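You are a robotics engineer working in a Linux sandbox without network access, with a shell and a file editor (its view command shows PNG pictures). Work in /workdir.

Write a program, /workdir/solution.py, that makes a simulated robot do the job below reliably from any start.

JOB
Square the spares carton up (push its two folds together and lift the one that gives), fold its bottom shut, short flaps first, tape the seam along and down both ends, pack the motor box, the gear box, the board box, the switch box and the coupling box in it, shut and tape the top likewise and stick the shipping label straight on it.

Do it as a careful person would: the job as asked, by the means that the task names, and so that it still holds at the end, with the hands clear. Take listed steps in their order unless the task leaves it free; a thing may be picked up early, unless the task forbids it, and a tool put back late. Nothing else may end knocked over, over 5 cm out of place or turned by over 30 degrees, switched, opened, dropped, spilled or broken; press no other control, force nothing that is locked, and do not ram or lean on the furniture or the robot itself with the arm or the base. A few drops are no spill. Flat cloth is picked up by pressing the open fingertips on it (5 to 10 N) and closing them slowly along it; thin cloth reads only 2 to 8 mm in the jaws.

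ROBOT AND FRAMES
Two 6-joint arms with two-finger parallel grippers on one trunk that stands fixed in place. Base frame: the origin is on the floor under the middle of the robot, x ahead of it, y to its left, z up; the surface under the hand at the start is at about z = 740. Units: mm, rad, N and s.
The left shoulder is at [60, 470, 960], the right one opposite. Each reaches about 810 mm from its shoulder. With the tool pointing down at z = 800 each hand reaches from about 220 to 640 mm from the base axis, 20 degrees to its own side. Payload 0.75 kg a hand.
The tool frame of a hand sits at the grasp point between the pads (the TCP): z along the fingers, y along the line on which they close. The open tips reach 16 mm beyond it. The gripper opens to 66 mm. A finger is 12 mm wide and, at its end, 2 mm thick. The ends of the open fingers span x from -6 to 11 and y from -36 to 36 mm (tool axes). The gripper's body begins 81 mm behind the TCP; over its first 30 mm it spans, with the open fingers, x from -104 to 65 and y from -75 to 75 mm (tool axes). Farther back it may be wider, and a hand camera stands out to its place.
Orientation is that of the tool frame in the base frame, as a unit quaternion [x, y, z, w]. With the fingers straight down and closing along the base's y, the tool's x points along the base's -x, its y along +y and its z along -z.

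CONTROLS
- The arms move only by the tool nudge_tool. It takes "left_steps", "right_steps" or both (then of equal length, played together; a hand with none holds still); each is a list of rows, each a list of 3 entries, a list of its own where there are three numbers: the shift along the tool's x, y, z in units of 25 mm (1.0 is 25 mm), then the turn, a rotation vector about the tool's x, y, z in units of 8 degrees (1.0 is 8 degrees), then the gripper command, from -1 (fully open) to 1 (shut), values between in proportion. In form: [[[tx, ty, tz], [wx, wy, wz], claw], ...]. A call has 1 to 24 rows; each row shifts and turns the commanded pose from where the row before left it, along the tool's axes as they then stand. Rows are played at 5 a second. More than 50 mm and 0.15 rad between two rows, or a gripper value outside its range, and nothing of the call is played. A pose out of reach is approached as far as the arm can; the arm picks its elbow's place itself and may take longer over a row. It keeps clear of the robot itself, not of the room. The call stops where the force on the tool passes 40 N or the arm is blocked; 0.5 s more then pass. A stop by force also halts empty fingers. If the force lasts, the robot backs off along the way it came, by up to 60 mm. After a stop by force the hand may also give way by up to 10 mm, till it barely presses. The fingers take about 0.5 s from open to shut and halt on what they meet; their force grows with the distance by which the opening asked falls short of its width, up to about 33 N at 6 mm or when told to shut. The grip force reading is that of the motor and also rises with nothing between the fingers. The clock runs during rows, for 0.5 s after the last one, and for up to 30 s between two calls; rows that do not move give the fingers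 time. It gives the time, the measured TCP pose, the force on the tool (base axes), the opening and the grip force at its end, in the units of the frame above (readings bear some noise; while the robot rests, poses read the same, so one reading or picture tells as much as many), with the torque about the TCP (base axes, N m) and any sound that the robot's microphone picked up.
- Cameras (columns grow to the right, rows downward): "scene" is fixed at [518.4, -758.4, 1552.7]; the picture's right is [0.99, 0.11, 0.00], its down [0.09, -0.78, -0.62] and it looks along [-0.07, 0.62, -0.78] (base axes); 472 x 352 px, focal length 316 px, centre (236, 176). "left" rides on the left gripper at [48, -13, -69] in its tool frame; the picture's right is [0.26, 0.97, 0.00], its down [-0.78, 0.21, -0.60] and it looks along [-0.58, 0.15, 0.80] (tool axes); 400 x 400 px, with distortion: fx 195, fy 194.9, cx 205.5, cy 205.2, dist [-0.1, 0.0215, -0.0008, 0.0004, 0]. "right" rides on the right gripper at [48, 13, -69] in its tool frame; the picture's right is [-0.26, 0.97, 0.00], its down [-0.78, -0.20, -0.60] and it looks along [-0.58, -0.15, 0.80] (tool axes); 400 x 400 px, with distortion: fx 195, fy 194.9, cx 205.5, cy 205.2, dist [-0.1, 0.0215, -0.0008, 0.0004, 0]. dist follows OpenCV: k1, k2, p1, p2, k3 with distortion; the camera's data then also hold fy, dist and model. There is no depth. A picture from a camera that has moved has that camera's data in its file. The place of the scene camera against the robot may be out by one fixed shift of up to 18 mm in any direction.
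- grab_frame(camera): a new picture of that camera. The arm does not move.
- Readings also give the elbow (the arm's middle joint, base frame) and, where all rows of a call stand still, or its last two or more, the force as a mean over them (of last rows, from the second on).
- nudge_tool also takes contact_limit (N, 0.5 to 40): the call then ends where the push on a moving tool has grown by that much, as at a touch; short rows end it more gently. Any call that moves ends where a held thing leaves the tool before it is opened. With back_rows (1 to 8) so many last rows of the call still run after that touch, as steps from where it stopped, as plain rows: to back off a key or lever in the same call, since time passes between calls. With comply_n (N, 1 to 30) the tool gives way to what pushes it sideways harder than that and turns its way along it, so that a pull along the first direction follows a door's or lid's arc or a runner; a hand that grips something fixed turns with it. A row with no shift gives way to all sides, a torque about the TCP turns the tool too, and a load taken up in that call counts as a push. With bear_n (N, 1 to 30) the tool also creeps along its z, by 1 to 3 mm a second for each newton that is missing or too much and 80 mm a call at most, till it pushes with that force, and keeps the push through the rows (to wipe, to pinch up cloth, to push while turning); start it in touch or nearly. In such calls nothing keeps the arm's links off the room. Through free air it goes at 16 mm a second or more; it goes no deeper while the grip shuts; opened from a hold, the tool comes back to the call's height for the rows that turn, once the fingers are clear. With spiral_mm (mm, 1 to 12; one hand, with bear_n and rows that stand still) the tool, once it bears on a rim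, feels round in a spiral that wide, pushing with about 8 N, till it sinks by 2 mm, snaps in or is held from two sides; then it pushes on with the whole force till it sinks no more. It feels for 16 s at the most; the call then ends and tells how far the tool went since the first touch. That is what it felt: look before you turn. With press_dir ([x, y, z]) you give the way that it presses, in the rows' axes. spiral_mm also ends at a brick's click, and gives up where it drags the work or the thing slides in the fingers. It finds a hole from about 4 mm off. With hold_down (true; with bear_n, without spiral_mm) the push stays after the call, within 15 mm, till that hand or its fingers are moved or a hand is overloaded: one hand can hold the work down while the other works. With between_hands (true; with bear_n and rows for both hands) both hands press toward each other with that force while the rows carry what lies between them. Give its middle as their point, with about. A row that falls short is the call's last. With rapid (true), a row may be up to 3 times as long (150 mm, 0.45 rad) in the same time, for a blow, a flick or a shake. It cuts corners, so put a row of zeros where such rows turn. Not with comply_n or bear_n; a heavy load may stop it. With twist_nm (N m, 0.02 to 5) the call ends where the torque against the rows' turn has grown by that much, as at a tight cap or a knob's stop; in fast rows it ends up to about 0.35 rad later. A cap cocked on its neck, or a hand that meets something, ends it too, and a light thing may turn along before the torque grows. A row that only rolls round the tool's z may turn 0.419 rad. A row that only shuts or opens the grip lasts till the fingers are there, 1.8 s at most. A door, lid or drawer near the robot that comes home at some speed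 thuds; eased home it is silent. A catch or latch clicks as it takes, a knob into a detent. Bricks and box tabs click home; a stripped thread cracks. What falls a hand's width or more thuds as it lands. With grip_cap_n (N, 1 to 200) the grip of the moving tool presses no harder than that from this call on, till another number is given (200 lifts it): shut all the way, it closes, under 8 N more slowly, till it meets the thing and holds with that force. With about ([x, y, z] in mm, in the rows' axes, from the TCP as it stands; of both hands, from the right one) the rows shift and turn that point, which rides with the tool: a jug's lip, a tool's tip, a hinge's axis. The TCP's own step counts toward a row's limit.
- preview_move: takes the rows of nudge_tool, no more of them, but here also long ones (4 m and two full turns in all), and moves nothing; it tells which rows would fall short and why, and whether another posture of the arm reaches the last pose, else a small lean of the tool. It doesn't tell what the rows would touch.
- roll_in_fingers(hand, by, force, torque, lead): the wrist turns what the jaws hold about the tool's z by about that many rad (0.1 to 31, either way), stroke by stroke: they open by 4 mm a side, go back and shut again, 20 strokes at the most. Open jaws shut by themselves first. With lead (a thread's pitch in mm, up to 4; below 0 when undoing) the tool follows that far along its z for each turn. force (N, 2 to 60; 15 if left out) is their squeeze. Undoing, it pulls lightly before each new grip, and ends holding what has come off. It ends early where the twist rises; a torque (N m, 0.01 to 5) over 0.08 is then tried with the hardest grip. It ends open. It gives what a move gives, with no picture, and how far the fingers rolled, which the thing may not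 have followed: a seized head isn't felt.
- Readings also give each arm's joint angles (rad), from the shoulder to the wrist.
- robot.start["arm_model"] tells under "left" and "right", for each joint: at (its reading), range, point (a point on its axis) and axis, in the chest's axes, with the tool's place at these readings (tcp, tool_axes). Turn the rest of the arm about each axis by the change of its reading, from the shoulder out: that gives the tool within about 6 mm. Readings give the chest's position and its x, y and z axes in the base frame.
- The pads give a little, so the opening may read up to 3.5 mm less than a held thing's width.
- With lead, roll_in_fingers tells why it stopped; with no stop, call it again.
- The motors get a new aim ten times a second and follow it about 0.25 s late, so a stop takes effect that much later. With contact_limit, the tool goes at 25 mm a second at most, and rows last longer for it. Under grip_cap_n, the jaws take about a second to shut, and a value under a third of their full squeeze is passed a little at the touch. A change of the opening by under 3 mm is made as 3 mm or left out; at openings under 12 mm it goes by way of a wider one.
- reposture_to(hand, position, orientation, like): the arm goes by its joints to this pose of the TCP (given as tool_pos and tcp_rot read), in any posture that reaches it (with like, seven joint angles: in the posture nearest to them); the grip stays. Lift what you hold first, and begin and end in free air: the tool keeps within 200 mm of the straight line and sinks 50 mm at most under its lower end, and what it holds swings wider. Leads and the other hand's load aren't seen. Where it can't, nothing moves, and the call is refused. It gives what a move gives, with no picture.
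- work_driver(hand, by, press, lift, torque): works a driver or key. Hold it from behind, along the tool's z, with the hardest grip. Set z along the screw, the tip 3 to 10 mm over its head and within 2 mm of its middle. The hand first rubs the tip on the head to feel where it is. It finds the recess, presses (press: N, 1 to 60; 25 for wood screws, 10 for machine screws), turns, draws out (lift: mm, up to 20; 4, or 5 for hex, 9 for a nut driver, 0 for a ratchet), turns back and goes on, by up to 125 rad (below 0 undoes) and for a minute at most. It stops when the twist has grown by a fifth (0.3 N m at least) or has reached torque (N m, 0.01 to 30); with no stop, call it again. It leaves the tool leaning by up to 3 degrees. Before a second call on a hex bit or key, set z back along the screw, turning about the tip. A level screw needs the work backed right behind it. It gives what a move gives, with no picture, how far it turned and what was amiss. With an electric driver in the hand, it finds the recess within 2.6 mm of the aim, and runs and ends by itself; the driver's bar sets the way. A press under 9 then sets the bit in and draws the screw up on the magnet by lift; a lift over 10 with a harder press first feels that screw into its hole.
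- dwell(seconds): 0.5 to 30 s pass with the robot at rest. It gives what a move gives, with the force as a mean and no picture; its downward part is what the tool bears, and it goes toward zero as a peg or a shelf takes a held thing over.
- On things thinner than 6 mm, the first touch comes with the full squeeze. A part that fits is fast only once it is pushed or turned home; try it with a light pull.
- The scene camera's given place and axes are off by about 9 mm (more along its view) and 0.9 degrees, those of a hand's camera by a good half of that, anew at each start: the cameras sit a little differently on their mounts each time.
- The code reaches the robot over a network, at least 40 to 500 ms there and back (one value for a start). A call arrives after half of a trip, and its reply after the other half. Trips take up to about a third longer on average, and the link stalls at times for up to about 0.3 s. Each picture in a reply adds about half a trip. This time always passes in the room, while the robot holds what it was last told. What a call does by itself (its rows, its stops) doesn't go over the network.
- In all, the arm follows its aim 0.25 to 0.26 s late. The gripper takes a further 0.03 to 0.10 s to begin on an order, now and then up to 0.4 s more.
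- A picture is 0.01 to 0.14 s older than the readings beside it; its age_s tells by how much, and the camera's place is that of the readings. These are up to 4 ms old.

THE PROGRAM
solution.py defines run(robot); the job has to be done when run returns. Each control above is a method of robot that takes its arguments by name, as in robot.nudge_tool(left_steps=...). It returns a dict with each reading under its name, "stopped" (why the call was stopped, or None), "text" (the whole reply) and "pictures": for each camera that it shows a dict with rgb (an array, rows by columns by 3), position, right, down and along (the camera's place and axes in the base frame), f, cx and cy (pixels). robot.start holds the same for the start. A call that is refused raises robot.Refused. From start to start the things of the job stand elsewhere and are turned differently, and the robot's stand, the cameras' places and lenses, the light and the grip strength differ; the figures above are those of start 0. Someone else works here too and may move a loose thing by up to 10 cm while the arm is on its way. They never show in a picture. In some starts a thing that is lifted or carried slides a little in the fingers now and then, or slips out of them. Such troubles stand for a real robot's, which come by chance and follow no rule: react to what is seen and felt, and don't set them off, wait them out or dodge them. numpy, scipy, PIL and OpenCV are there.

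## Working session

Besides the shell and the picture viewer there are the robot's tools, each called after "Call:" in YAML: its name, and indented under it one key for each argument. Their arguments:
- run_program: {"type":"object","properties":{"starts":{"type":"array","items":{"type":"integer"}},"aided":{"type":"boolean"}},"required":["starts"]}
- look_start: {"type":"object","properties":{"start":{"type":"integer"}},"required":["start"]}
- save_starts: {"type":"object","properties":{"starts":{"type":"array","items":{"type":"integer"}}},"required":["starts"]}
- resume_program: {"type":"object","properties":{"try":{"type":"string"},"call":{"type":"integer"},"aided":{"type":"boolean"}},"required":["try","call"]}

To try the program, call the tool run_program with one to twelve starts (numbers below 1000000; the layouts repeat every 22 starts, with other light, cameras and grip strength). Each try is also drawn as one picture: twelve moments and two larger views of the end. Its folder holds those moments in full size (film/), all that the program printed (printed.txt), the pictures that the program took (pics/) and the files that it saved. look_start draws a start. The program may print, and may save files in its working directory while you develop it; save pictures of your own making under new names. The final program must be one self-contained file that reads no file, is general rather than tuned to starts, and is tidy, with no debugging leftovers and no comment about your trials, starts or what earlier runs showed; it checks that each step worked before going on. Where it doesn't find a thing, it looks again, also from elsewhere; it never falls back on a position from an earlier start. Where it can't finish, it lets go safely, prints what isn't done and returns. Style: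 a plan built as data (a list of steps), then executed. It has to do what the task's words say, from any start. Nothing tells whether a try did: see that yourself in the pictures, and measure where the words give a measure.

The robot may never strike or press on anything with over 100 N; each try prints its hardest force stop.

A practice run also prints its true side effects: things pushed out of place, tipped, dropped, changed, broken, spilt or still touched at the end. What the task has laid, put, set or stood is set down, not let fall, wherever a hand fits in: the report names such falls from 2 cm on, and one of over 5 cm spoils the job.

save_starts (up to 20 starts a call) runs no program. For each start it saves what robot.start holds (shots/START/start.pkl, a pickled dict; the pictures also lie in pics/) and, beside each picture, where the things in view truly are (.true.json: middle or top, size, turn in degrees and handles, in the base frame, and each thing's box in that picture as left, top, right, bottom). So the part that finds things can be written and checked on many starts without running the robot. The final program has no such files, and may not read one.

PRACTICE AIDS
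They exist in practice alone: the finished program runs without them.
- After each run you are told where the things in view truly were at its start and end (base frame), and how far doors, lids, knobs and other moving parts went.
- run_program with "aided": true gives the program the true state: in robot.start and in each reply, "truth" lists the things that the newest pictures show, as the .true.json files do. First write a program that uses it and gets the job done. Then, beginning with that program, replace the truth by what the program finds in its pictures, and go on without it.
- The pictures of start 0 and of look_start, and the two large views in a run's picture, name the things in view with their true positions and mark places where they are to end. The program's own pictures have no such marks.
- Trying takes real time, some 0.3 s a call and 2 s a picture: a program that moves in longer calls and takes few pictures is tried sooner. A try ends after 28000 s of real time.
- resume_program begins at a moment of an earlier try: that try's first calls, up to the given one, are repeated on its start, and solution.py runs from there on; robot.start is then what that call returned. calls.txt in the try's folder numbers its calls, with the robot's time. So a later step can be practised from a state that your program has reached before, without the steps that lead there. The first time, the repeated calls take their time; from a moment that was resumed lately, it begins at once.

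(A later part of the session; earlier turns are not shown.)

```bash
cd /workdir; cat src/a_geometry.py src/b_things.py
```

```text
"""Erect, tape, pack, close and label the spares carton with two arms.

Lengths are in mm. Joint angles are in rad, all other angles in degrees.
A pose is (position, axes), with the frame's axes as the columns of a matrix.
"""
import copy
import itertools
from dataclasses import dataclass, replace

import cv2
import numpy as np
from scipy.ndimage import map_coordinates, uniform_filter1d
from scipy.optimize import least_squares
from scipy.spatial.transform import Rotation

HANDS = ('left', 'right')
OTHER = {'left': 'right', 'right': 'left'}
TABLE = 740.0
UP = np.array([0.0, 0.0, 1.0])
SIGNS = np.array(list(itertools.product((-1.0, 1.0), repeat=3)))
LATTICE = np.array(list(itertools.product((-1.0, 0.0, 1.0), repeat=3)))


class Failed(Exception):
    """A step did not have the result it should have."""


class Slipped(Failed):
    """A held thing has left the fingers."""


# ---------------------------------------------------------------- geometry

def vec(*values):
    return np.array(values, float)


def norm(v):
    return float(np.linalg.norm(v))


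def unit(v):
    return np.asarray(v, float) / norm(v)


def cross(a, b):
    return vec(a[1] * b[2] - a[2] * b[1], a[2] * b[0] - a[0] * b[2], a[0] * b[1] - a[1] * b[0])


def sin(degrees):
    return np.sin(np.radians(degrees))


def cos(degrees):
    return np.cos(np.radians(degrees))


def heading(yaw, dip=0.0):
    """Unit vector along the compass angle yaw, pointing down by dip."""
    return vec(cos(yaw) * cos(dip), sin(yaw) * cos(dip), -sin(dip))


def bearing(v):
    return float(np.degrees(np.arctan2(v[1], v[0])))


def ramp(value, zero, one):
    return np.clip((value - zero) / (one - zero), 0, 1)


def turn(axis, rad):
    """Rotation about coordinate axis 0, 1 or 2; rad may be an array."""
    i, j = (axis + 1) % 3, (axis + 2) % 3
    m = np.zeros(np.shape(rad) + (3, 3))
    m[..., axis, axis] = 1
    m[..., i, i] = m[..., j, j] = np.cos(rad)
    m[..., j, i] = np.sin(rad)
    m[..., i, j] = -m[..., j, i]
    return m


def yawed(yaw):
    return turn(2, np.radians(yaw))


def spin(rotation_vector):
    return cv2.Rodrigues(np.array(rotation_vector, float))[0]


def spin_of(axes):
    return Rotation.from_matrix(axes).as_rotvec()


def axes_zx(z, x):
    z = unit(z)
    x = unit(x - z * (x @ z))
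    return np.column_stack([x, cross(z, x), z])


def axes_zy(z, y):
    z = unit(z)
    y = unit(y - z * (y @ z))
    return np.column_stack([cross(y, z), y, z])


def compose(a, b):
    return a[0] + a[1] @ b[0], a[1] @ b[1]


def invert(a):
    return -a[1].T @ a[0], a[1].T


def shifted(pose, shift):
    return (pose[0] + shift,) + tuple(pose[1:])


def between(a, b, stride, swing):
    """Poses from a (left out) to b, at most stride mm and swing rad apart."""
    return blend(a, b, step_count(a, b, stride, swing))


def step_count(a, b, stride, swing):
    need = max(norm(b[0] - a[0]) / stride, norm(spin_of(a[1].T @ b[1])) / swing)
    return max(1, int(np.ceil(need - 1e-6)))


def blend(a, b, count):
    twist = spin_of(a[1].T @ b[1])
    return [(a[0] + (b[0] - a[0]) * t, a[1] @ spin(twist * t))
            for t in np.arange(1, count + 1) / count]


def block(centre, axes, size):
    """A cuboid as four rows: its centre and its three half edges."""
    return np.vstack([centre, (axes * np.asarray(size, float) / 2).T])


def corners(blocks):
    blocks = np.asarray(blocks)
    return blocks[..., :1, :] + SIGNS @ blocks[..., 1:, :]


def room_to_blocks(balls, blocks):
    """Distance of each ball (x, y, z, radius) from the nearest block."""
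    blocks = np.asarray(blocks)
    half = np.linalg.norm(blocks[:, 1:], axis=2)
    edges = blocks[:, 1:] / half[..., None]
    along = (balls[..., :3] @ edges.reshape(-1, 3).T).reshape(balls.shape[:-1] + half.shape)
    out = np.abs(along - np.einsum('nij,nj->ni', edges, blocks[:, 0])) - half
    distance = np.linalg.norm(np.maximum(out, 0), axis=-1) + np.minimum(out.max(-1), 0)
    return distance.min(-1) - balls[..., 3]


def room_between(blocks, others):
    """Distance between two sets of blocks, going by points spread over them."""
    def spread(parts):
        points = np.asarray(parts)[:, :1] + LATTICE @ np.asarray(parts)[:, 1:]
        return np.insert(points.reshape(-1, 3), 3, 0, axis=1)
    return min(room_to_blocks(spread(blocks), others).min(),
               room_to_blocks(spread(others), blocks).min())


def room_to_balls(balls, others):
    """Distance of each ball from the nearest of the other balls."""
    a, b = balls[..., :3], others[:, :3]
    square = (a * a).sum(-1)[..., None] + (b * b).sum(-1) - 2 * a @ b.T
    return (np.sqrt(np.maximum(square, 0)) - others[:, 3]).min(-1) - balls[..., 3]


# -------------------------------------------------------------- kinematics

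SHOULDER = {'left': vec(60, 470, 960), 'right': vec(60, -470, 960)}
MIRROR = {'left': vec(-1, 1, 1, -1, 1, -1), 'right': np.ones(6)}
CAMERA = {'left': vec(48, -13, -69), 'right': vec(48, 13, -69)}
UPPER_ARM, FOREARM, HAND_LENGTH, CRANK = 305.9, 300.0, 199.7, 0.1974
REACH = 600.0
LOWEST = vec(-3.054, -1.815, 0.035, -3.054, -1.833, -3.054)
HIGHEST = vec(3.054, 1.222, 3.107, 3.054, 2.199, 3.054)
TOOL_IN_WRIST = np.array([[0, 0, 1.0], [0, 1, 0], [-1, 0, 0]])
OPEN, SHUT = 66.0, 0.0
TIP = 16.0
FINGER_SHAPE = vec(-1.6, 8.3, 0, 2, -24.8, 21.4, 6.4, 29.4)
PLATFORM = block(vec(-120, 0, 783), np.eye(3), (600, 1400, 100))


def joints(reading, hand):
    angles = reading[f'{hand}_joint angles']
    return vec(*angles[:2], *angles[3:]) * MIRROR[hand]


def links(hand, q):
    """Tool position and axes, elbow, wrist and joint axes; q may be a stack of postures."""
    q = np.asarray(q, float)
    waist = turn(2, q[..., 0])
    elbow = SHOULDER[hand] + (waist @ turn(1, q[..., 1] + CRANK))[..., 2] * UPPER_ARM
    forearm = waist @ turn(1, q[..., 1] + q[..., 2] - np.pi / 2)
    wrist = elbow + forearm[..., 0] * FOREARM
    rolled = forearm @ turn(0, q[..., 3])
    axes = rolled @ turn(1, q[..., 4]) @ turn(0, q[..., 5]) @ TOOL_IN_WRIST
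    hinges = (waist[..., 2], waist[..., 1], waist[..., 1], forearm[..., 0], rolled[..., 1],
              axes[..., 2])
    return wrist + axes[..., 2] * HAND_LENGTH, axes, elbow, wrist, hinges


def forward(hand, q):
    return links(hand, q)[:2]


def inverse(hand, pose, flipped):
    """Joint angles for a tool pose, and how far the wrist is from the shoulder."""
    wrist = pose[0] - pose[1][:, 2] * HAND_LENGTH - SHOULDER[hand]
    span = norm(wrist)
    length = np.clip(span, 20, UPPER_ARM + FOREARM - 1e-6)
    slope = np.arctan2(np.hypot(wrist[0], wrist[1]), wrist[2])
    inner = np.arccos((UPPER_ARM ** 2 + length ** 2 - FOREARM ** 2) / (2 * UPPER_ARM * length))
    outer = np.arccos((FOREARM ** 2 + length ** 2 - UPPER_ARM ** 2) / (2 * FOREARM * length))
    waist, shoulder = np.arctan2(wrist[1], wrist[0]), slope - inner - CRANK
    elbow = slope + outer - shoulder
    rest = (turn(2, waist) @ turn(1, shoulder + elbow - np.pi / 2)).T @ pose[1] @ TOOL_IN_WRIST.T
    side = -1 if flipped else 1
    bend = side * np.arccos(np.clip(rest[0, 0], -1, 1))
    roll = np.arctan2(side * rest[1, 0], -side * rest[2, 0])
    twist = np.arctan2(side * rest[0, 1], side * rest[0, 2])
    return vec(waist, shoulder, elbow, roll, bend, twist), span


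def follow(hand, poses, flipped, offset):
    """Postures along straight moves through the poses, and about how many mm they have to spare."""
    fine = [poses[0]] + [p for a, b in zip(poses, poses[1:]) for p in between(a, b, 30, 0.15)]
    path, spans = zip(*(inverse(hand, pose, flipped) for pose in fine))
    path = np.array(path)
    jump = np.abs(np.diff(path, axis=0)).max(initial=0)
    read = path - offset
    spare = min((read - LOWEST).min() - 0.03, (HIGHEST - read).min() - 0.03,
                np.abs(read[:, 4]).min() - 0.12, 0.8 - jump)
    return path, min(spare * 200, REACH - max(spans))


def joint_torques(hand, q, forces):
    """Joint torques (N m) of forces given as (point, force, number of joints that bear it)."""
    _, _, elbow, wrist, hinges = links(hand, q)
    pivots = [SHOULDER[hand]] * 2 + [elbow] + [wrist] * 3
    torque = np.zeros(6)
    for point, force, count in forces:
        for j in range(count):
            torque[j] += cross(point - pivots[j], force) @ hinges[j] / 1000
    return torque


def hand_balls(hand, gap):
    """The gripper as balls in its tool frame; the first FINGER_BALLS are the fingers."""
    balls = []
    for z, side in itertools.product((13, 4, -6, -18, -32, -46, -62), (-1, 1)):
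        share = min(1, (TIP - z) / 64)
        radius = 1 + 10 * share
        spread = (6 + 22 * share if z > -55 else 19) - radius
        balls += [(x + 1, side * (gap / 2 + 6 * share + radius), z, radius + 1)
                  for x in (-spread, 0, spread)]
    balls += [(x, y, -91, 15) for x in (-7, 7) for y in np.linspace(-63, 63, 7)]
    balls += [(-8, 0, -122, 28), (-8, 0, -150, 28), (0, 0, -180, 26), (0, 0, -200, 28),
              (-45, 0, -115, 20), (-62, 0, -110, 21), (-82, 0, -107, 27),
              (30, CAMERA[hand][1], -84, 9), (49, CAMERA[hand][1], -75, 14)]
    return np.array(balls, float)


FINGER_BALLS = 42
FOREARM_BALLS = np.array([(0.12, 36), (0.25, 38), (0.38, 30), (0.5, 26), (0.62, 26), (0.75, 30),
                          (0.88, 36), (1, 40)])
UPPER_ARM_BALLS = np.array([(0.15, 36), (0.3, 36), (0.45, 36), (0.6, 36), (0.75, 36), (0.9, 40)])


def arm_balls(hand, q, on_tool):
    """The whole arm as balls in the base frame, beginning with the balls on_tool."""
    position, axes, elbow, wrist, _ = (np.asarray(part) for part in links(hand, q))
    centres = [position[..., None, :] + on_tool[:, :3] @ np.swapaxes(axes, -1, -2)]
    for start, end, balls in ((wrist, elbow, FOREARM_BALLS),
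                              (elbow, SHOULDER[hand], UPPER_ARM_BALLS)):
        centres.append(start[..., None, :] + balls[:, :1] * (end - start)[..., None, :])
    centres = np.concatenate(centres, axis=-2)
    radii = np.concatenate([on_tool[:, 3], FOREARM_BALLS[:, 1], UPPER_ARM_BALLS[:, 1]])
    radii = np.broadcast_to(radii[:, None], centres.shape[:-1] + (1,))
    return np.concatenate([centres, radii], axis=-1)


def touching(point, normal, axes, gap, across=0.0):
    """Waypoint that sets the fingers' end (across: along the jaws' line) on a face."""
    corner = np.interp(axes[:, 0] @ normal, (-0.2, 0.2), FINGER_SHAPE[1::-1])
    return point - axes @ vec(corner, across, TIP), axes, gap


def pushing(waypoint, force):
    return tuple(waypoint[:3]) + (force,)


def force_of(waypoint):
    return waypoint[3] if len(waypoint) > 3 else np.zeros(3)


def drawn_back(waypoint, distance, gap):
    return waypoint[0] - waypoint[1][:, 2] * distance, waypoint[1], gap


# ------------------------------------------------------------------ things

BOXES = {'motor box': ('blue', (92, 48, 46)), 'gear box': ('yellow', (62, 50, 32)),
         'board box': ('green', (75, 50, 22)), 'switch box': ('red', (56, 40, 26)),
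         'coupling box': ('white', (56, 38, 30))}
LENGTH, WIDTH, BOARD, FLAP = 240.0, 170.0, 4.0, 86.0
LONG_CREASE, SHORT_CREASE = 50.5, 46.5
SIDES = ('left', 'right', 'front', 'back')
FEEDER_SIZE, LABEL_SIZE, LABEL_AHEAD = (118, 120, 75), (114, 76), 25.0


@dataclass
class Carton:
    """The carton as a tube with a flap at either end of each wall.

    Its axes run toward the left (short) wall, toward the front (long) wall and along the tube,
    toward the upper flaps. The flaps' angles are in the order of SIDES; 90 is shut.
    """
    centre: np.ndarray
    axes: np.ndarray
    opening: float = 90.0
    upper: tuple = (0, 0, 0, 0)
    lower: tuple = (0, 0, 0, 0)

    @classmethod
    def lying(cls, x, y, yaw, opening):
        """Lying on the long wall whose middle is at (x, y); yaw points to its left."""
        left = heading(yaw)
        rise = UP * sin(opening) - left * cos(opening)
        centre = vec(x, y, TABLE + BOARD) + rise * WIDTH / 2
        return cls(centre, np.column_stack([left, -UP, cross(UP, left)]), opening)

    @classmethod
    def standing(cls, x, y, yaw, opening=90.0, upper=(0, 0, 0, 0), shut_below=False):
        height = LONG_CREASE + (1 if shut_below else FLAP + 1)
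        return cls(vec(x, y, TABLE + height), yawed(yaw), opening, tuple(upper),
                   (90 * shut_below,) * 4)

    @property
    def yaw(self):
        return bearing(self.axes[:, 0])

    @property
    def shut_below(self):
        return any(self.lower)

    def wall(self, side):
        """Middle of a wall's inner face, its outward normal, direction, length and half height."""
        left, front, _ = self.axes.T
        across = front * sin(self.opening) + left * cos(self.opening)
        if side in ('left', 'right'):
            sign = 1 if side == 'left' else -1
            outward = sign * (left * sin(self.opening) - front * cos(self.opening))
            return self.centre + sign * left * LENGTH / 2, outward, across, WIDTH, SHORT_CREASE
        sign = 1 if side == 'front' else -1
        return self.centre + sign * across * WIDTH / 2, sign * front, left, LENGTH, LONG_CREASE

    def blocks(self):
        """The four walls, then the upper and the lower flaps."""
        walls, flaps, axis = [], {1: [], -1: []}, self.axes[:, 2]
        for side, upper, lower in zip(SIDES, self.upper, self.lower):
            middle, outward, along, length, half = self.wall(side)
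            walls.append([middle + outward * BOARD / 2, along * length / 2, axis * half,
                          outward * BOARD / 2])
            for end, angle in ((1, upper), (-1, lower)):
                radial = end * axis * cos(angle) - outward * sin(angle)
                face = outward * cos(angle) + end * axis * sin(angle)
                crease = middle + outward * BOARD / 2 + end * axis * (half - sin(angle))
                flaps[end].append([crease + radial * FLAP / 2, along * (length / 2 - 3),
                                   radial * FLAP / 2, face * BOARD / 2])
        return np.array(walls + flaps[1] + flaps[-1])

    def opened(self, opening):
        """The same tube with another opening and its back wall where it is."""
        other = replace(self, opening=opening)
        return replace(other, centre=self.centre + self.wall('back')[0] - other.wall('back')[0])

    def folded(self, **angles):
        return replace(self, upper=tuple(angles.get(s, a) for s, a in zip(SIDES, self.upper)))

    def at(self, left, front, above):
        """A point given along the carton's axes, from the middle of its shut upper face."""
        return self.centre + self.axes @ vec(left, front, above + LONG_CREASE + 1)

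    def flap(self, side, angle, along, radius):
        """A point inside an upper flap, with the flap's radial, normal and crease directions."""
        middle, outward, crease, _, half = self.wall(side)
        axis = self.axes[:, 2]
        radial = axis * cos(angle) - outward * sin(angle)
        point = middle + outward * BOARD / 2 + axis * half + crease * along + radial * radius
        return point, radial, outward * cos(angle) + axis * sin(angle), crease

    def pinch(self, side, angle, along, lean, gap=SHUT, radius=70):
        """Waypoint that holds a flap by its faces; the hand leans along the crease."""
        point, radial, _, crease = self.flap(side, angle, along, radius)
        return point, axes_zx(-radial * cos(lean) - crease * sin(lean), crease), gap

    def press(self, side, angle, along, radius, axes, gap=SHUT, across=0.0):
        """Waypoint with a fingertip that holds a flap at a fold angle against its spring."""
        point, radial, normal, _ = self.flap(side, angle, along, radius)
        spring = self.wall(side)[3] * (0.65 + 0.006 * angle) / radius * (angle >= 0)
        return pushing(touching(point + normal * BOARD / 2, normal, axes, gap, across),
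                       -spring * (normal + 0.4 * cos(angle) * radial))

    def stroke(self, side, angle, along, lean, tilt, gap, radius=56, finger=1):
        """Waypoint with the hand as in a pinch at angle tilt and one fingertip on the flap.

        finger is 1 for the one that such a pinch has outside the flap, -1 for the other.
        """
        axes = self.pinch(side, tilt, along, lean)[1]
        outer = np.sign(axes[:, 1] @ self.flap(side, tilt, along, radius)[2])
        return self.press(side, angle, along, radius, axes, gap, finger * outer * gap / 2)


def box_block(size, x, y, yaw, floor=TABLE):
    return block(vec(x, y, floor + size[2] / 2), yawed(yaw), size)


def label_block(x, y, yaw):
    """The label on its feeder; yaw points from the free end to the feeder's back."""
    return box_block(LABEL_SIZE + (0.4,), x, y, yaw, TABLE + FEEDER_SIZE[2])


def feeder_block(x, y, yaw):
    return box_block(FEEDER_SIZE, *(vec(x, y, 0) + heading(yaw) * LABEL_AHEAD)[:2], yaw)


# The tape gun's frame: x from the handle to the roller, z along the roll's axle.
GUN_HEIGHT = 29.0
ROLL, ROLLER = vec(38, 7.5, 0), vec(141.5, -50.5, 0)
HANDLE = block(vec(-89, -17, 0), np.eye(3), (128, 22, 32))
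ROUNDED_HANDLE = np.array([HANDLE[0] + vec(64, 4 + 7 * cos(a), 9 + 7 * sin(a)) * signs
                           for a in (0, 45, 90) for signs in itertools.product((-1, 1), repeat=3)])
HUB = np.array([ROLL + heading(a) * 37 + UP * 26 for a in range(0, 360, 15)])
GUN_BALLS = np.array(
    [(*ROLLER[:2], z, 12) for z in (-14, 0, 14)]
    + [(*(ROLL + heading(a) * 40)[:2], z, 15) for a in range(0, 360, 30) for z in (-12, 12)]
    + [(x, -17, 0, 16) for x in np.linspace(-140, -30, 7)]
    + [(x, y, z, 10) for x, y in ((128, -22), (110, -35), (110, -10)) for z in (-18, 18)], float)


def gun_lying(x, y, yaw):
    return vec(x, y, TABLE + GUN_HEIGHT), yawed(yaw)


def gun_red_parts(pose):
    return [pose[0] + part @ pose[1].T for part in (ROUNDED_HANDLE, HUB)]


def gun_blocks(pose):
    parts = (HANDLE, block(ROLL, np.eye(3), (110, 110, 58)),
             block(vec(122, -32, 0), np.eye(3), (64, 62, 58)))
    return [np.vstack([pose[0] + pose[1] @ part[0], part[1:] @ pose[1].T]) for part in parts]
```

```bash
cd /workdir; cat src/f_arms.py src/g_bench.py
```

```text
# ------------------------------------------------------------------ motion

ROWS, ROW_SHIFT, ROW_TURN = 24, 49.5, 0.149
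STIFFNESS = vec(76, 160, 220, 45, 42, 12)
GRAVITY = vec(0, 0, -9.81)
STRAIGHT_WRIST = 0.25
TRAVEL_ROOM = 22.0
TABLE_TOP = block(vec(700, -200, TABLE - 50), np.eye(3), (1000, 2200, 100))
NOTHING = np.zeros((0, 4))
UPRIGHT, EITHER_WRIST = (False,), (False, True)


def joint_path(hand, route):
    """Postures along a route of postures, at most one row apart."""
    path = [route[0]]
    for a, b in zip(route, route[1:]):
        position, axes = forward(hand, np.linspace(a, b, 13))
        shift = np.linalg.norm(np.diff(position, axis=0), axis=1).max()
        twist = np.linalg.norm(np.diff(axes, axis=0), axis=(1, 2)).max() / np.sqrt(2)
        count = int(np.ceil(max(12 * shift / 46, 12 * twist / 0.14, np.abs(b - a).max() / 0.2)))
        path += list(np.linspace(a, b, count + 1)[1:])


class Arm:
    """One arm's aim, what it holds, and the commands that get it there despite sag and friction."""

    def __init__(self, hand, aim):
        self.hand, self.aim, self.gap = hand, aim, OPEN
        self.sense, self.bias, self.friction = np.zeros((3, 6))
        self.command, self.command_known = forward(hand, aim), False
        self.force = np.zeros(3)
        self.hold(NOTHING)

    def hold(self, balls, mass=0.0, middle=np.zeros(3), contact=vec(0, 0, TIP)):
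        """Say what the hand holds, and with which point it pushes; all in the tool frame."""
        self.held, self.mass, self.middle, self.contact = balls, mass, middle, contact

    @property
    def pose(self):
        return forward(self.hand, self.aim)

    @property
    def waypoint(self):
        return self.pose + (self.gap, self.force)

    @property
    def flipped(self):
        return self.aim[4] < 0

    def balls(self, postures, gap):
        return arm_balls(self.hand, postures, np.vstack([self.held, hand_balls(self.hand, gap)]))

    def order(self, q, offset):
        """Take q as the aim; gives the joint angles to command for it."""
        self.sense = np.clip(self.sense + (q - self.aim) / 0.004, -1, 1)
        self.aim = q
        position, axes, elbow, wrist, _ = links(self.hand, q)
        own = joint_torques(self.hand, q, [
            (0.3 * SHOULDER[self.hand] + 0.7 * elbow, 0.8 * GRAVITY, 2),
            ((elbow + wrist) / 2, 0.75 * GRAVITY, 3), (wrist + axes[:, 2] * 75, 0.85 * GRAVITY, 6)])
        load = joint_torques(self.hand, q, [(position + axes @ self.middle, self.mass * GRAVITY, 6),
                                            (position + axes @ self.contact, -self.force, 6)])
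        sag = own * vec(0, 0.0028, 0.0027, 0.017, 0.004, 0) + load / STIFFNESS
        self.friction = vec(0.0047, 0.0032 + 0.0012 * abs(own[1]), 0.008, 0.002, 0.0016, 0.005)
        command = q - offset - sag - self.bias + self.friction * self.sense
        command[2] = max(command[2], CRANK + 0.2)
        return command

    def row(self, q, gap, force, offset):
        """The row of nudge_tool that leads toward a posture, an opening and a push."""
        self.force = force
        shift, axes = compose(invert(self.command), forward(self.hand, self.order(q, offset)))
        shift, twist = (np.round(step * limit / max(limit, norm(step)), 6)
                        for step, limit in ((shift, ROW_SHIFT), (spin_of(axes), ROW_TURN)))
        self.command, self.gap = compose(self.command, (shift, spin(twist))), gap
        return [(shift / 25).tolist(), (twist / np.radians(8)).tolist(), float(1 - 2 * gap / OPEN)]


class Rig:
    """The robot in true coordinates.

    A waypoint is (position, axes, opening of the fingers), and may have a force to push with.
    """

    def __init__(self, robot):
        self.robot, self.reading = robot, robot.start
        self.calibration = Calibration(robot.start)
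        self.arms = {hand: Arm(hand, joints(robot.start, hand)) for hand in HANDS}
        self.things = {'table': [TABLE_TOP], 'platform': [PLATFORM]}
        self.random = np.random.default_rng(1)
        self.heard = ''

    def posture(self, hand):
        return joints(self.reading, hand) + self.calibration.offset[hand]

    def pose(self, hand):
        return forward(hand, self.posture(hand))

    def gap(self, hand):
        return self.reading[f'{hand}_finger_gap']

    def lag(self, hand):
        """How far the point with which the tool pushes is from where it should be."""
        arm, (position, axes) = self.arms[hand], self.pose(hand)
        return position - arm.pose[0] + (axes - arm.pose[1]) @ arm.contact

    def look(self, camera, shrink=1):
        self.reading = {**self.reading, **self.robot.grab_frame(camera=camera)}
        view = self.calibration.place(View(self.reading, camera, shrink))
        for hand, arm in self.arms.items():
            view.hide_balls(arm.balls(self.posture(hand), SHUT)[:len(arm.held)], 8)
        return view

    def call(self, control, hands, **arguments):
        """Use a control that moves; after a stop, the arms carry on from where they are."""
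        try:
            self.reading = getattr(self.robot, control)(**arguments)
            self.heard += self.reading.get('heard') or ''
            trouble = self.reading['stopped']
            if not trouble and 'out of reach' in self.reading['text']:
                trouble = 'a pose was out of reach'
        except self.robot.Refused as refusal:
            trouble = f'refused: {refusal}'
        if trouble:
            for hand in hands:
                arm = self.arms[hand]
                arm.aim, arm.force = self.posture(hand), np.zeros(3)
                arm.sense, arm.bias = np.zeros(6), np.zeros(6)
                arm.command, arm.command_known = forward(hand, joints(self.reading, hand)), False
            raise (Slipped if 'left the tool' in trouble else Failed)(trouble)

    def play(self, stages, **options):
        """Run each hand through its list of (posture, opening, force), one row for each."""
        for first in range(0, min(map(len, stages.values())), ROWS):
            rows = {f'{hand}_steps': [self.arms[hand].row(*state, self.calibration.offset[hand])
                                      for state in stage[first:first + ROWS]]
                    for hand, stage in stages.items()}
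            self.call('nudge_tool', stages, **rows, **options)

    def reposture(self, hand, q):
        arm = self.arms[hand]
        command = arm.order(q, self.calibration.offset[hand])
        arm.command, arm.command_known = forward(hand, command), True
        self.call('reposture_to', [hand], hand=hand, position=arm.command[0].tolist(),
                  orientation=Rotation.from_matrix(arm.command[1]).as_quat().tolist(),
                  like=np.insert(command * MIRROR[hand], 2, 0).tolist())

    def together(self, paths, stride=36.0, swing=0.12, **options):
        """Straight moves through each hand's waypoints, at most stride mm and swing rad a row."""
        if not all(map(len, paths.values())):
            return
        paths = {hand: [self.arms[hand].waypoint] + list(points) for hand, points in paths.items()}
        counts = np.max([[max(step_count(a, b, stride, swing),
                              int(2.4 * norm(force_of(b) - force_of(a)) / stride))
                          for a, b in zip(points, points[1:])] for points in paths.values()], axis=0)
        stages = {hand: [] for hand in paths}
        for hand, points in paths.items():
            flipped = self.arms[hand].flipped
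            if follow(hand, points, flipped, self.calibration.offset[hand])[1] < -6:
                raise Failed(f'the {hand} arm cannot follow its way')
            for a, b, count in zip(points, points[1:], counts):
                gaps = np.linspace(a[2] if min(a[2], b[2]) >= 12 else b[2], b[2], count + 1)
                forces = np.linspace(force_of(a), force_of(b), count + 1)
                postures = [inverse(hand, pose, flipped)[0] for pose in blend(a, b, count)]
                stages[hand] += zip(postures, gaps[1:], forces[1:])
        self.play(stages, **options)

    def move(self, hand, points, stride=36.0, swing=0.12, **options):
        self.together({hand: points}, stride, swing, **options)

    def shift(self, hand, shift, stride=36.0):
        self.move(hand, [shifted(self.arms[hand].waypoint[:3], shift)], stride)

    def grip(self, hand, gap, **options):
        arm = self.arms[hand]
        self.play({hand: [(arm.aim, gap, arm.force)] * 2}, **options)

    def settle(self, hand):
        """In free air, take out the arm's error; what friction cannot account for is its bias."""
        arm = self.arms[hand]
        for _ in range(3):
            if norm(self.lag(hand)) < 1.5:
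                return
            error = self.posture(hand) - arm.aim
            strain = error - arm.friction * arm.sense
            arm.bias = arm.bias + strain - np.clip(strain, -arm.friction, arm.friction)
            arm.sense = -np.sign(error)
            self.play({hand: [(arm.aim, arm.gap, arm.force)] * 2})

    def room(self, hand, postures, gap, touched=(), without=()):
        """The arm's clearance in each posture; fingers and load may be touching some things."""
        arm, other = self.arms[hand], self.arms[OTHER[hand]]
        balls = arm.balls(postures, gap)
        room = np.full(balls.shape[:-1], 200.0)
        if 'arm' not in without:
            room = room_to_balls(balls, other.balls(other.aim, other.gap))
        tool = np.s_[..., :-len(FOREARM_BALLS) - len(UPPER_ARM_BALLS)]
        room[tool] = np.minimum(room, room_to_balls(balls, np.array([[*SHOULDER[hand], 110]])))[tool]
        for first, names in ((0, set(self.things) - set(touched)),
                             (len(arm.held) + FINGER_BALLS, set(self.things) & set(touched))):
            blocks = [part for name in names - set(without) for part in self.things[name]]
            if blocks:
                room[..., first:] = np.minimum(room[..., first:],
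                                               room_to_blocks(balls[..., first:, :], blocks))
        return room.min(-1)

    def path_through(self, hand, points, flips):
        """Postures through the waypoints with the handier of the wrist's two ways, and the slack."""
        aim, offset = self.arms[hand].aim, self.calibration.offset[hand]
        return max((follow(hand, points, flipped, offset) for flipped in flips),
                   key=lambda way: min(way[1], 20) - np.abs(way[0][0] - aim).sum() / 2)

    def ease(self, hand, points, touched=(), without=('arm',), flips=EITHER_WRIST):
        """The margin, in mm, by which an arm can follow waypoints clear of everything."""
        path, slack = self.path_through(hand, points, flips)
        if slack < 0:
            return slack
        gap = max(point[2] for point in points)
        return min(slack, self.room(hand, path, gap, touched, without).min())

    def route(self, hand, goal, gap):
        """Postures of a free way: the straight one, ever higher ones, then ones that swerve."""
        ends = np.array([self.arms[hand].aim, goal])
        room_at_ends = self.room(hand, ends, gap)
        lift, inset = vec(0, -1, 0, 0, 0, 0), vec(1, 1, 3, 1, 1, 1) / 10
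        lifts = sorted(itertools.product((0, 0.12, 0.25, 0.45), repeat=2), key=sum)
        least, best_vias, best_path = np.inf, None, None
        for attempt in range(400):
            if attempt < len(lifts):
                vias = np.linspace(*(ends + np.outer(lifts[attempt], lift)), 3)
            else:
                swerve = self.random.normal(size=(3, 6)) * vec(3, 2, 3, 5, 4, 5) * [[1], [3], [1]]
                vias = np.clip(best_vias + swerve * self.random.uniform(0.05, 0.5) / 10,
                               LOWEST + inset, HIGHEST - inset)
            path = joint_path(hand, [ends[0], *vias, goal])
            away = np.abs(path[:, None] - ends).max(2)
            need = np.minimum(TRAVEL_ROOM, (room_at_ends - 2 + 40 * away).min(1))
            lack = (need - self.room(hand, path, gap)).max() + 100 * (path < LOWEST).any()
            if lack <= 0:
                return path
            if lack + len(path) / 10 < least:
                least, best_vias, best_path = lack + len(path) / 10, vias, path
        if least - len(best_path) / 10 > TRAVEL_ROOM / 2:
            raise Failed(f'no free way for the {hand} arm')
        return best_path

    def travel(self, hand, goal, gap):
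        """Go to a posture by a free way; rows cannot straighten the wrist, so repostures do that."""
        arm = self.arms[hand]
        path, stage = self.route(hand, goal, gap), []
        arm.bias, arm.force = np.zeros(6), np.zeros(3)
        if not arm.command_known:
            self.reposture(hand, arm.aim)
        bent = np.abs(path[:, 4]) > STRAIGHT_WRIST
        bent[[0, -1]] = True
        for i in np.flatnonzero(bent)[1:]:
            if bent[i - 1] and path[i - 1, 4] * path[i, 4] > 0:
                stage.append((path[i], gap, arm.force))
            else:
                self.play({hand: stage})
                self.reposture(hand, path[i])
                stage = []
        self.play({hand: stage + [(goal, gap, arm.force)]})

    def enter(self, hand, points, flips=EITHER_WRIST):
        """Go to the first of the waypoints, in a posture from which the others can be followed."""
        path, slack = self.path_through(hand, points, flips)
        if slack < -5:
            raise Failed(f'out of the {hand} arm\'s reach')
        self.travel(hand, path[0], points[0][2])


# --------------------------------------------------------------- the bench

UNSEEN = [block(vec(600, -200, TABLE + 40), np.eye(3), (800, 2200, 80)),
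          block(vec(880, -400, TABLE + 140), np.eye(3), (400, 900, 280))]


def looking(hand, eye, target, roll=0.0):
    """Waypoint with the hand's camera at eye and the target seen clear of the fingers."""
    axes = axes_zx(target - eye, SHOULDER[hand] - eye - UP * 300) @ turn(2, roll)
    axes = axes @ turn(1, 0.44) @ turn(0, -CAMERA[hand][1] / 83)
    return eye - axes @ CAMERA[hand], axes, OPEN


def shade(balls, eye, points):
    """The share of the points that the balls hide from an eye."""
    rays, offsets = points - eye, balls[:, :3] - eye
    along = offsets @ (rays / np.linalg.norm(rays, axis=1, keepdims=True)).T
    return ((offsets ** 2).sum(1)[:, None] - along ** 2 < (balls[:, 3:] + 12) ** 2).any(0).mean()


def nearer_hand(point):
    return min(HANDS, key=lambda hand: norm(point[:2] - SHOULDER[hand][:2]))


class Bench(Rig):
    """The robot together with what it has seen of the things on the table."""

    def __init__(self, robot):
        super().__init__(robot)
        self.things['unseen'] = UNSEEN
        self.carton = self.gun = self.gun_home = self.gun_grip = self.label = self.site = None
        self.depth = self.clear = None
        self.stacks, self.gun_aside = [0.0, 0.0], 0.0

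    def put_carton(self, carton):
        self.carton, self.things['carton'] = carton, list(carton.blocks())

    def put_gun(self, place):
        self.gun, self.things['gun'] = place, gun_blocks(gun_lying(*place))

    def put_label(self, place):
        self.label, self.things['feeder'] = place, [feeder_block(*place), label_block(*place)]

    def loose(self, without=()):
        """The blocks of what stands on the table."""
        return [part for name, blocks in self.things.items() for part in blocks
                if name not in ('table', 'platform', 'unseen', *without)]

    def rest(self, hand):
        """Move an arm aside, to where it hides little of the carton from the scene camera."""
        arm, side = self.arms[hand], np.sign(SHOULDER[hand][1])
        points = (corners(self.things['carton']).reshape(-1, 3) if self.carton
                  else np.insert(GRID[30:90:10, 120:240:10].reshape(-1, 2), 2, TABLE, axis=1))
        postures = [vec(side * waist, -0.45, 1.9, 0, 1.2, 0) for waist in (-0.1, 0.25, 0.6, 0.95)]
        eye = self.calibration.scene[0]
        goal = min(postures, key=lambda q: shade(arm.balls(q, OPEN), eye, points) + side * q[0] / 30)
        if np.abs(goal - arm.aim).max() > 0.15:
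            self.travel(hand, goal, OPEN)

    def make_way(self, hand, points):
        """Send the other arm aside if it is near where this one is to go."""
        path = self.path_through(hand, points, EITHER_WRIST)[0]
        if self.room(hand, path, OPEN, without=self.things).min() < 70:
            self.rest(OTHER[hand])

    def peek(self, target, height=300.0, hand=None, toward=None):
        """A hand camera's view of a point from above."""
        hand = hand or nearer_hand(target)
        toward = unit((SHOULDER[hand] - target) * (1, 1, 0)) if toward is None else toward
        for back, higher in itertools.product(range(80, 600, 60), (0, 60)):
            point = looking(hand, target + UP * (height + higher) + toward * back, target)
            if self.ease(hand, [point], flips=UPRIGHT) > 15:
                self.make_way(hand, [point])
                self.enter(hand, [point], UPRIGHT)
                return self.look(hand)
        raise Failed('no place to look from')

    def sight_of(self, view, name, colour):
        """The evidence for a thing in a view, with all other known things hidden."""
        others = self.loose([name])
        if others:
            view.hide_pieces(list(corners(others)), 2)
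        return Sight.of(view, colour)

    def see_carton(self, make, guess, spread, free_hands=HANDS, views=()):
        """Find the carton as make(values); where the view is poor, look again and from elsewhere."""
        guess, spread = vec(*guess), vec(*spread)
        centre, views = make(guess).centre, list(views)
        for attempt in range(3):
            if attempt == 1:
                for hand in free_hands:
                    self.rest(hand)
                views += [self.look(hand, 2) for hand in HANDS if hand not in free_hands
                          and not len(self.arms[hand].held)
                          and norm(self.pose(hand)[0] - centre) < 330]
            if attempt == 2:
                views += [self.peek(centre, 260, hand) for hand in free_hands[-1:]]
            sights = [self.sight_of(view, 'carton', 'brown')
                      for view in views + [self.look('scene')]]
            wider = spread * np.where(np.arange(len(spread)) < 3, 1 + attempt, 1)
            match = locate(lambda v: corners(make(v).blocks()), guess, wider, sights)
            doubt = np.diag(np.linalg.inv(match.information + np.diag(wider ** -2))) ** 0.5
            last_word = attempt >= 1 + bool(free_hands)
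            if match.good(0.7 - 0.05 * attempt, 45) and doubt[:3].max() < 1.2 + 3 * last_word:
                self.put_carton(make(match.values))
                return match.values
        raise Failed('the carton does not show where or as it should be')

    def see_box(self, name, views, reach):
        """Look for a box in the views, within reach of where it was; True if it is found."""
        allowed = (self.depth > 0) & ~cells_near(self.loose([name]), 3)
        if self.gun is not None:
            allowed &= ~cells_near(gun_blocks(gun_lying(*self.gun)), 30)
        if name in self.things:
            allowed &= cells_near(self.things[name], reach)
        found = find_box(name, views, allowed, any_way_up=name in self.things)
        if found is not None:
            self.things[name] = [found]
        return found is not None
```

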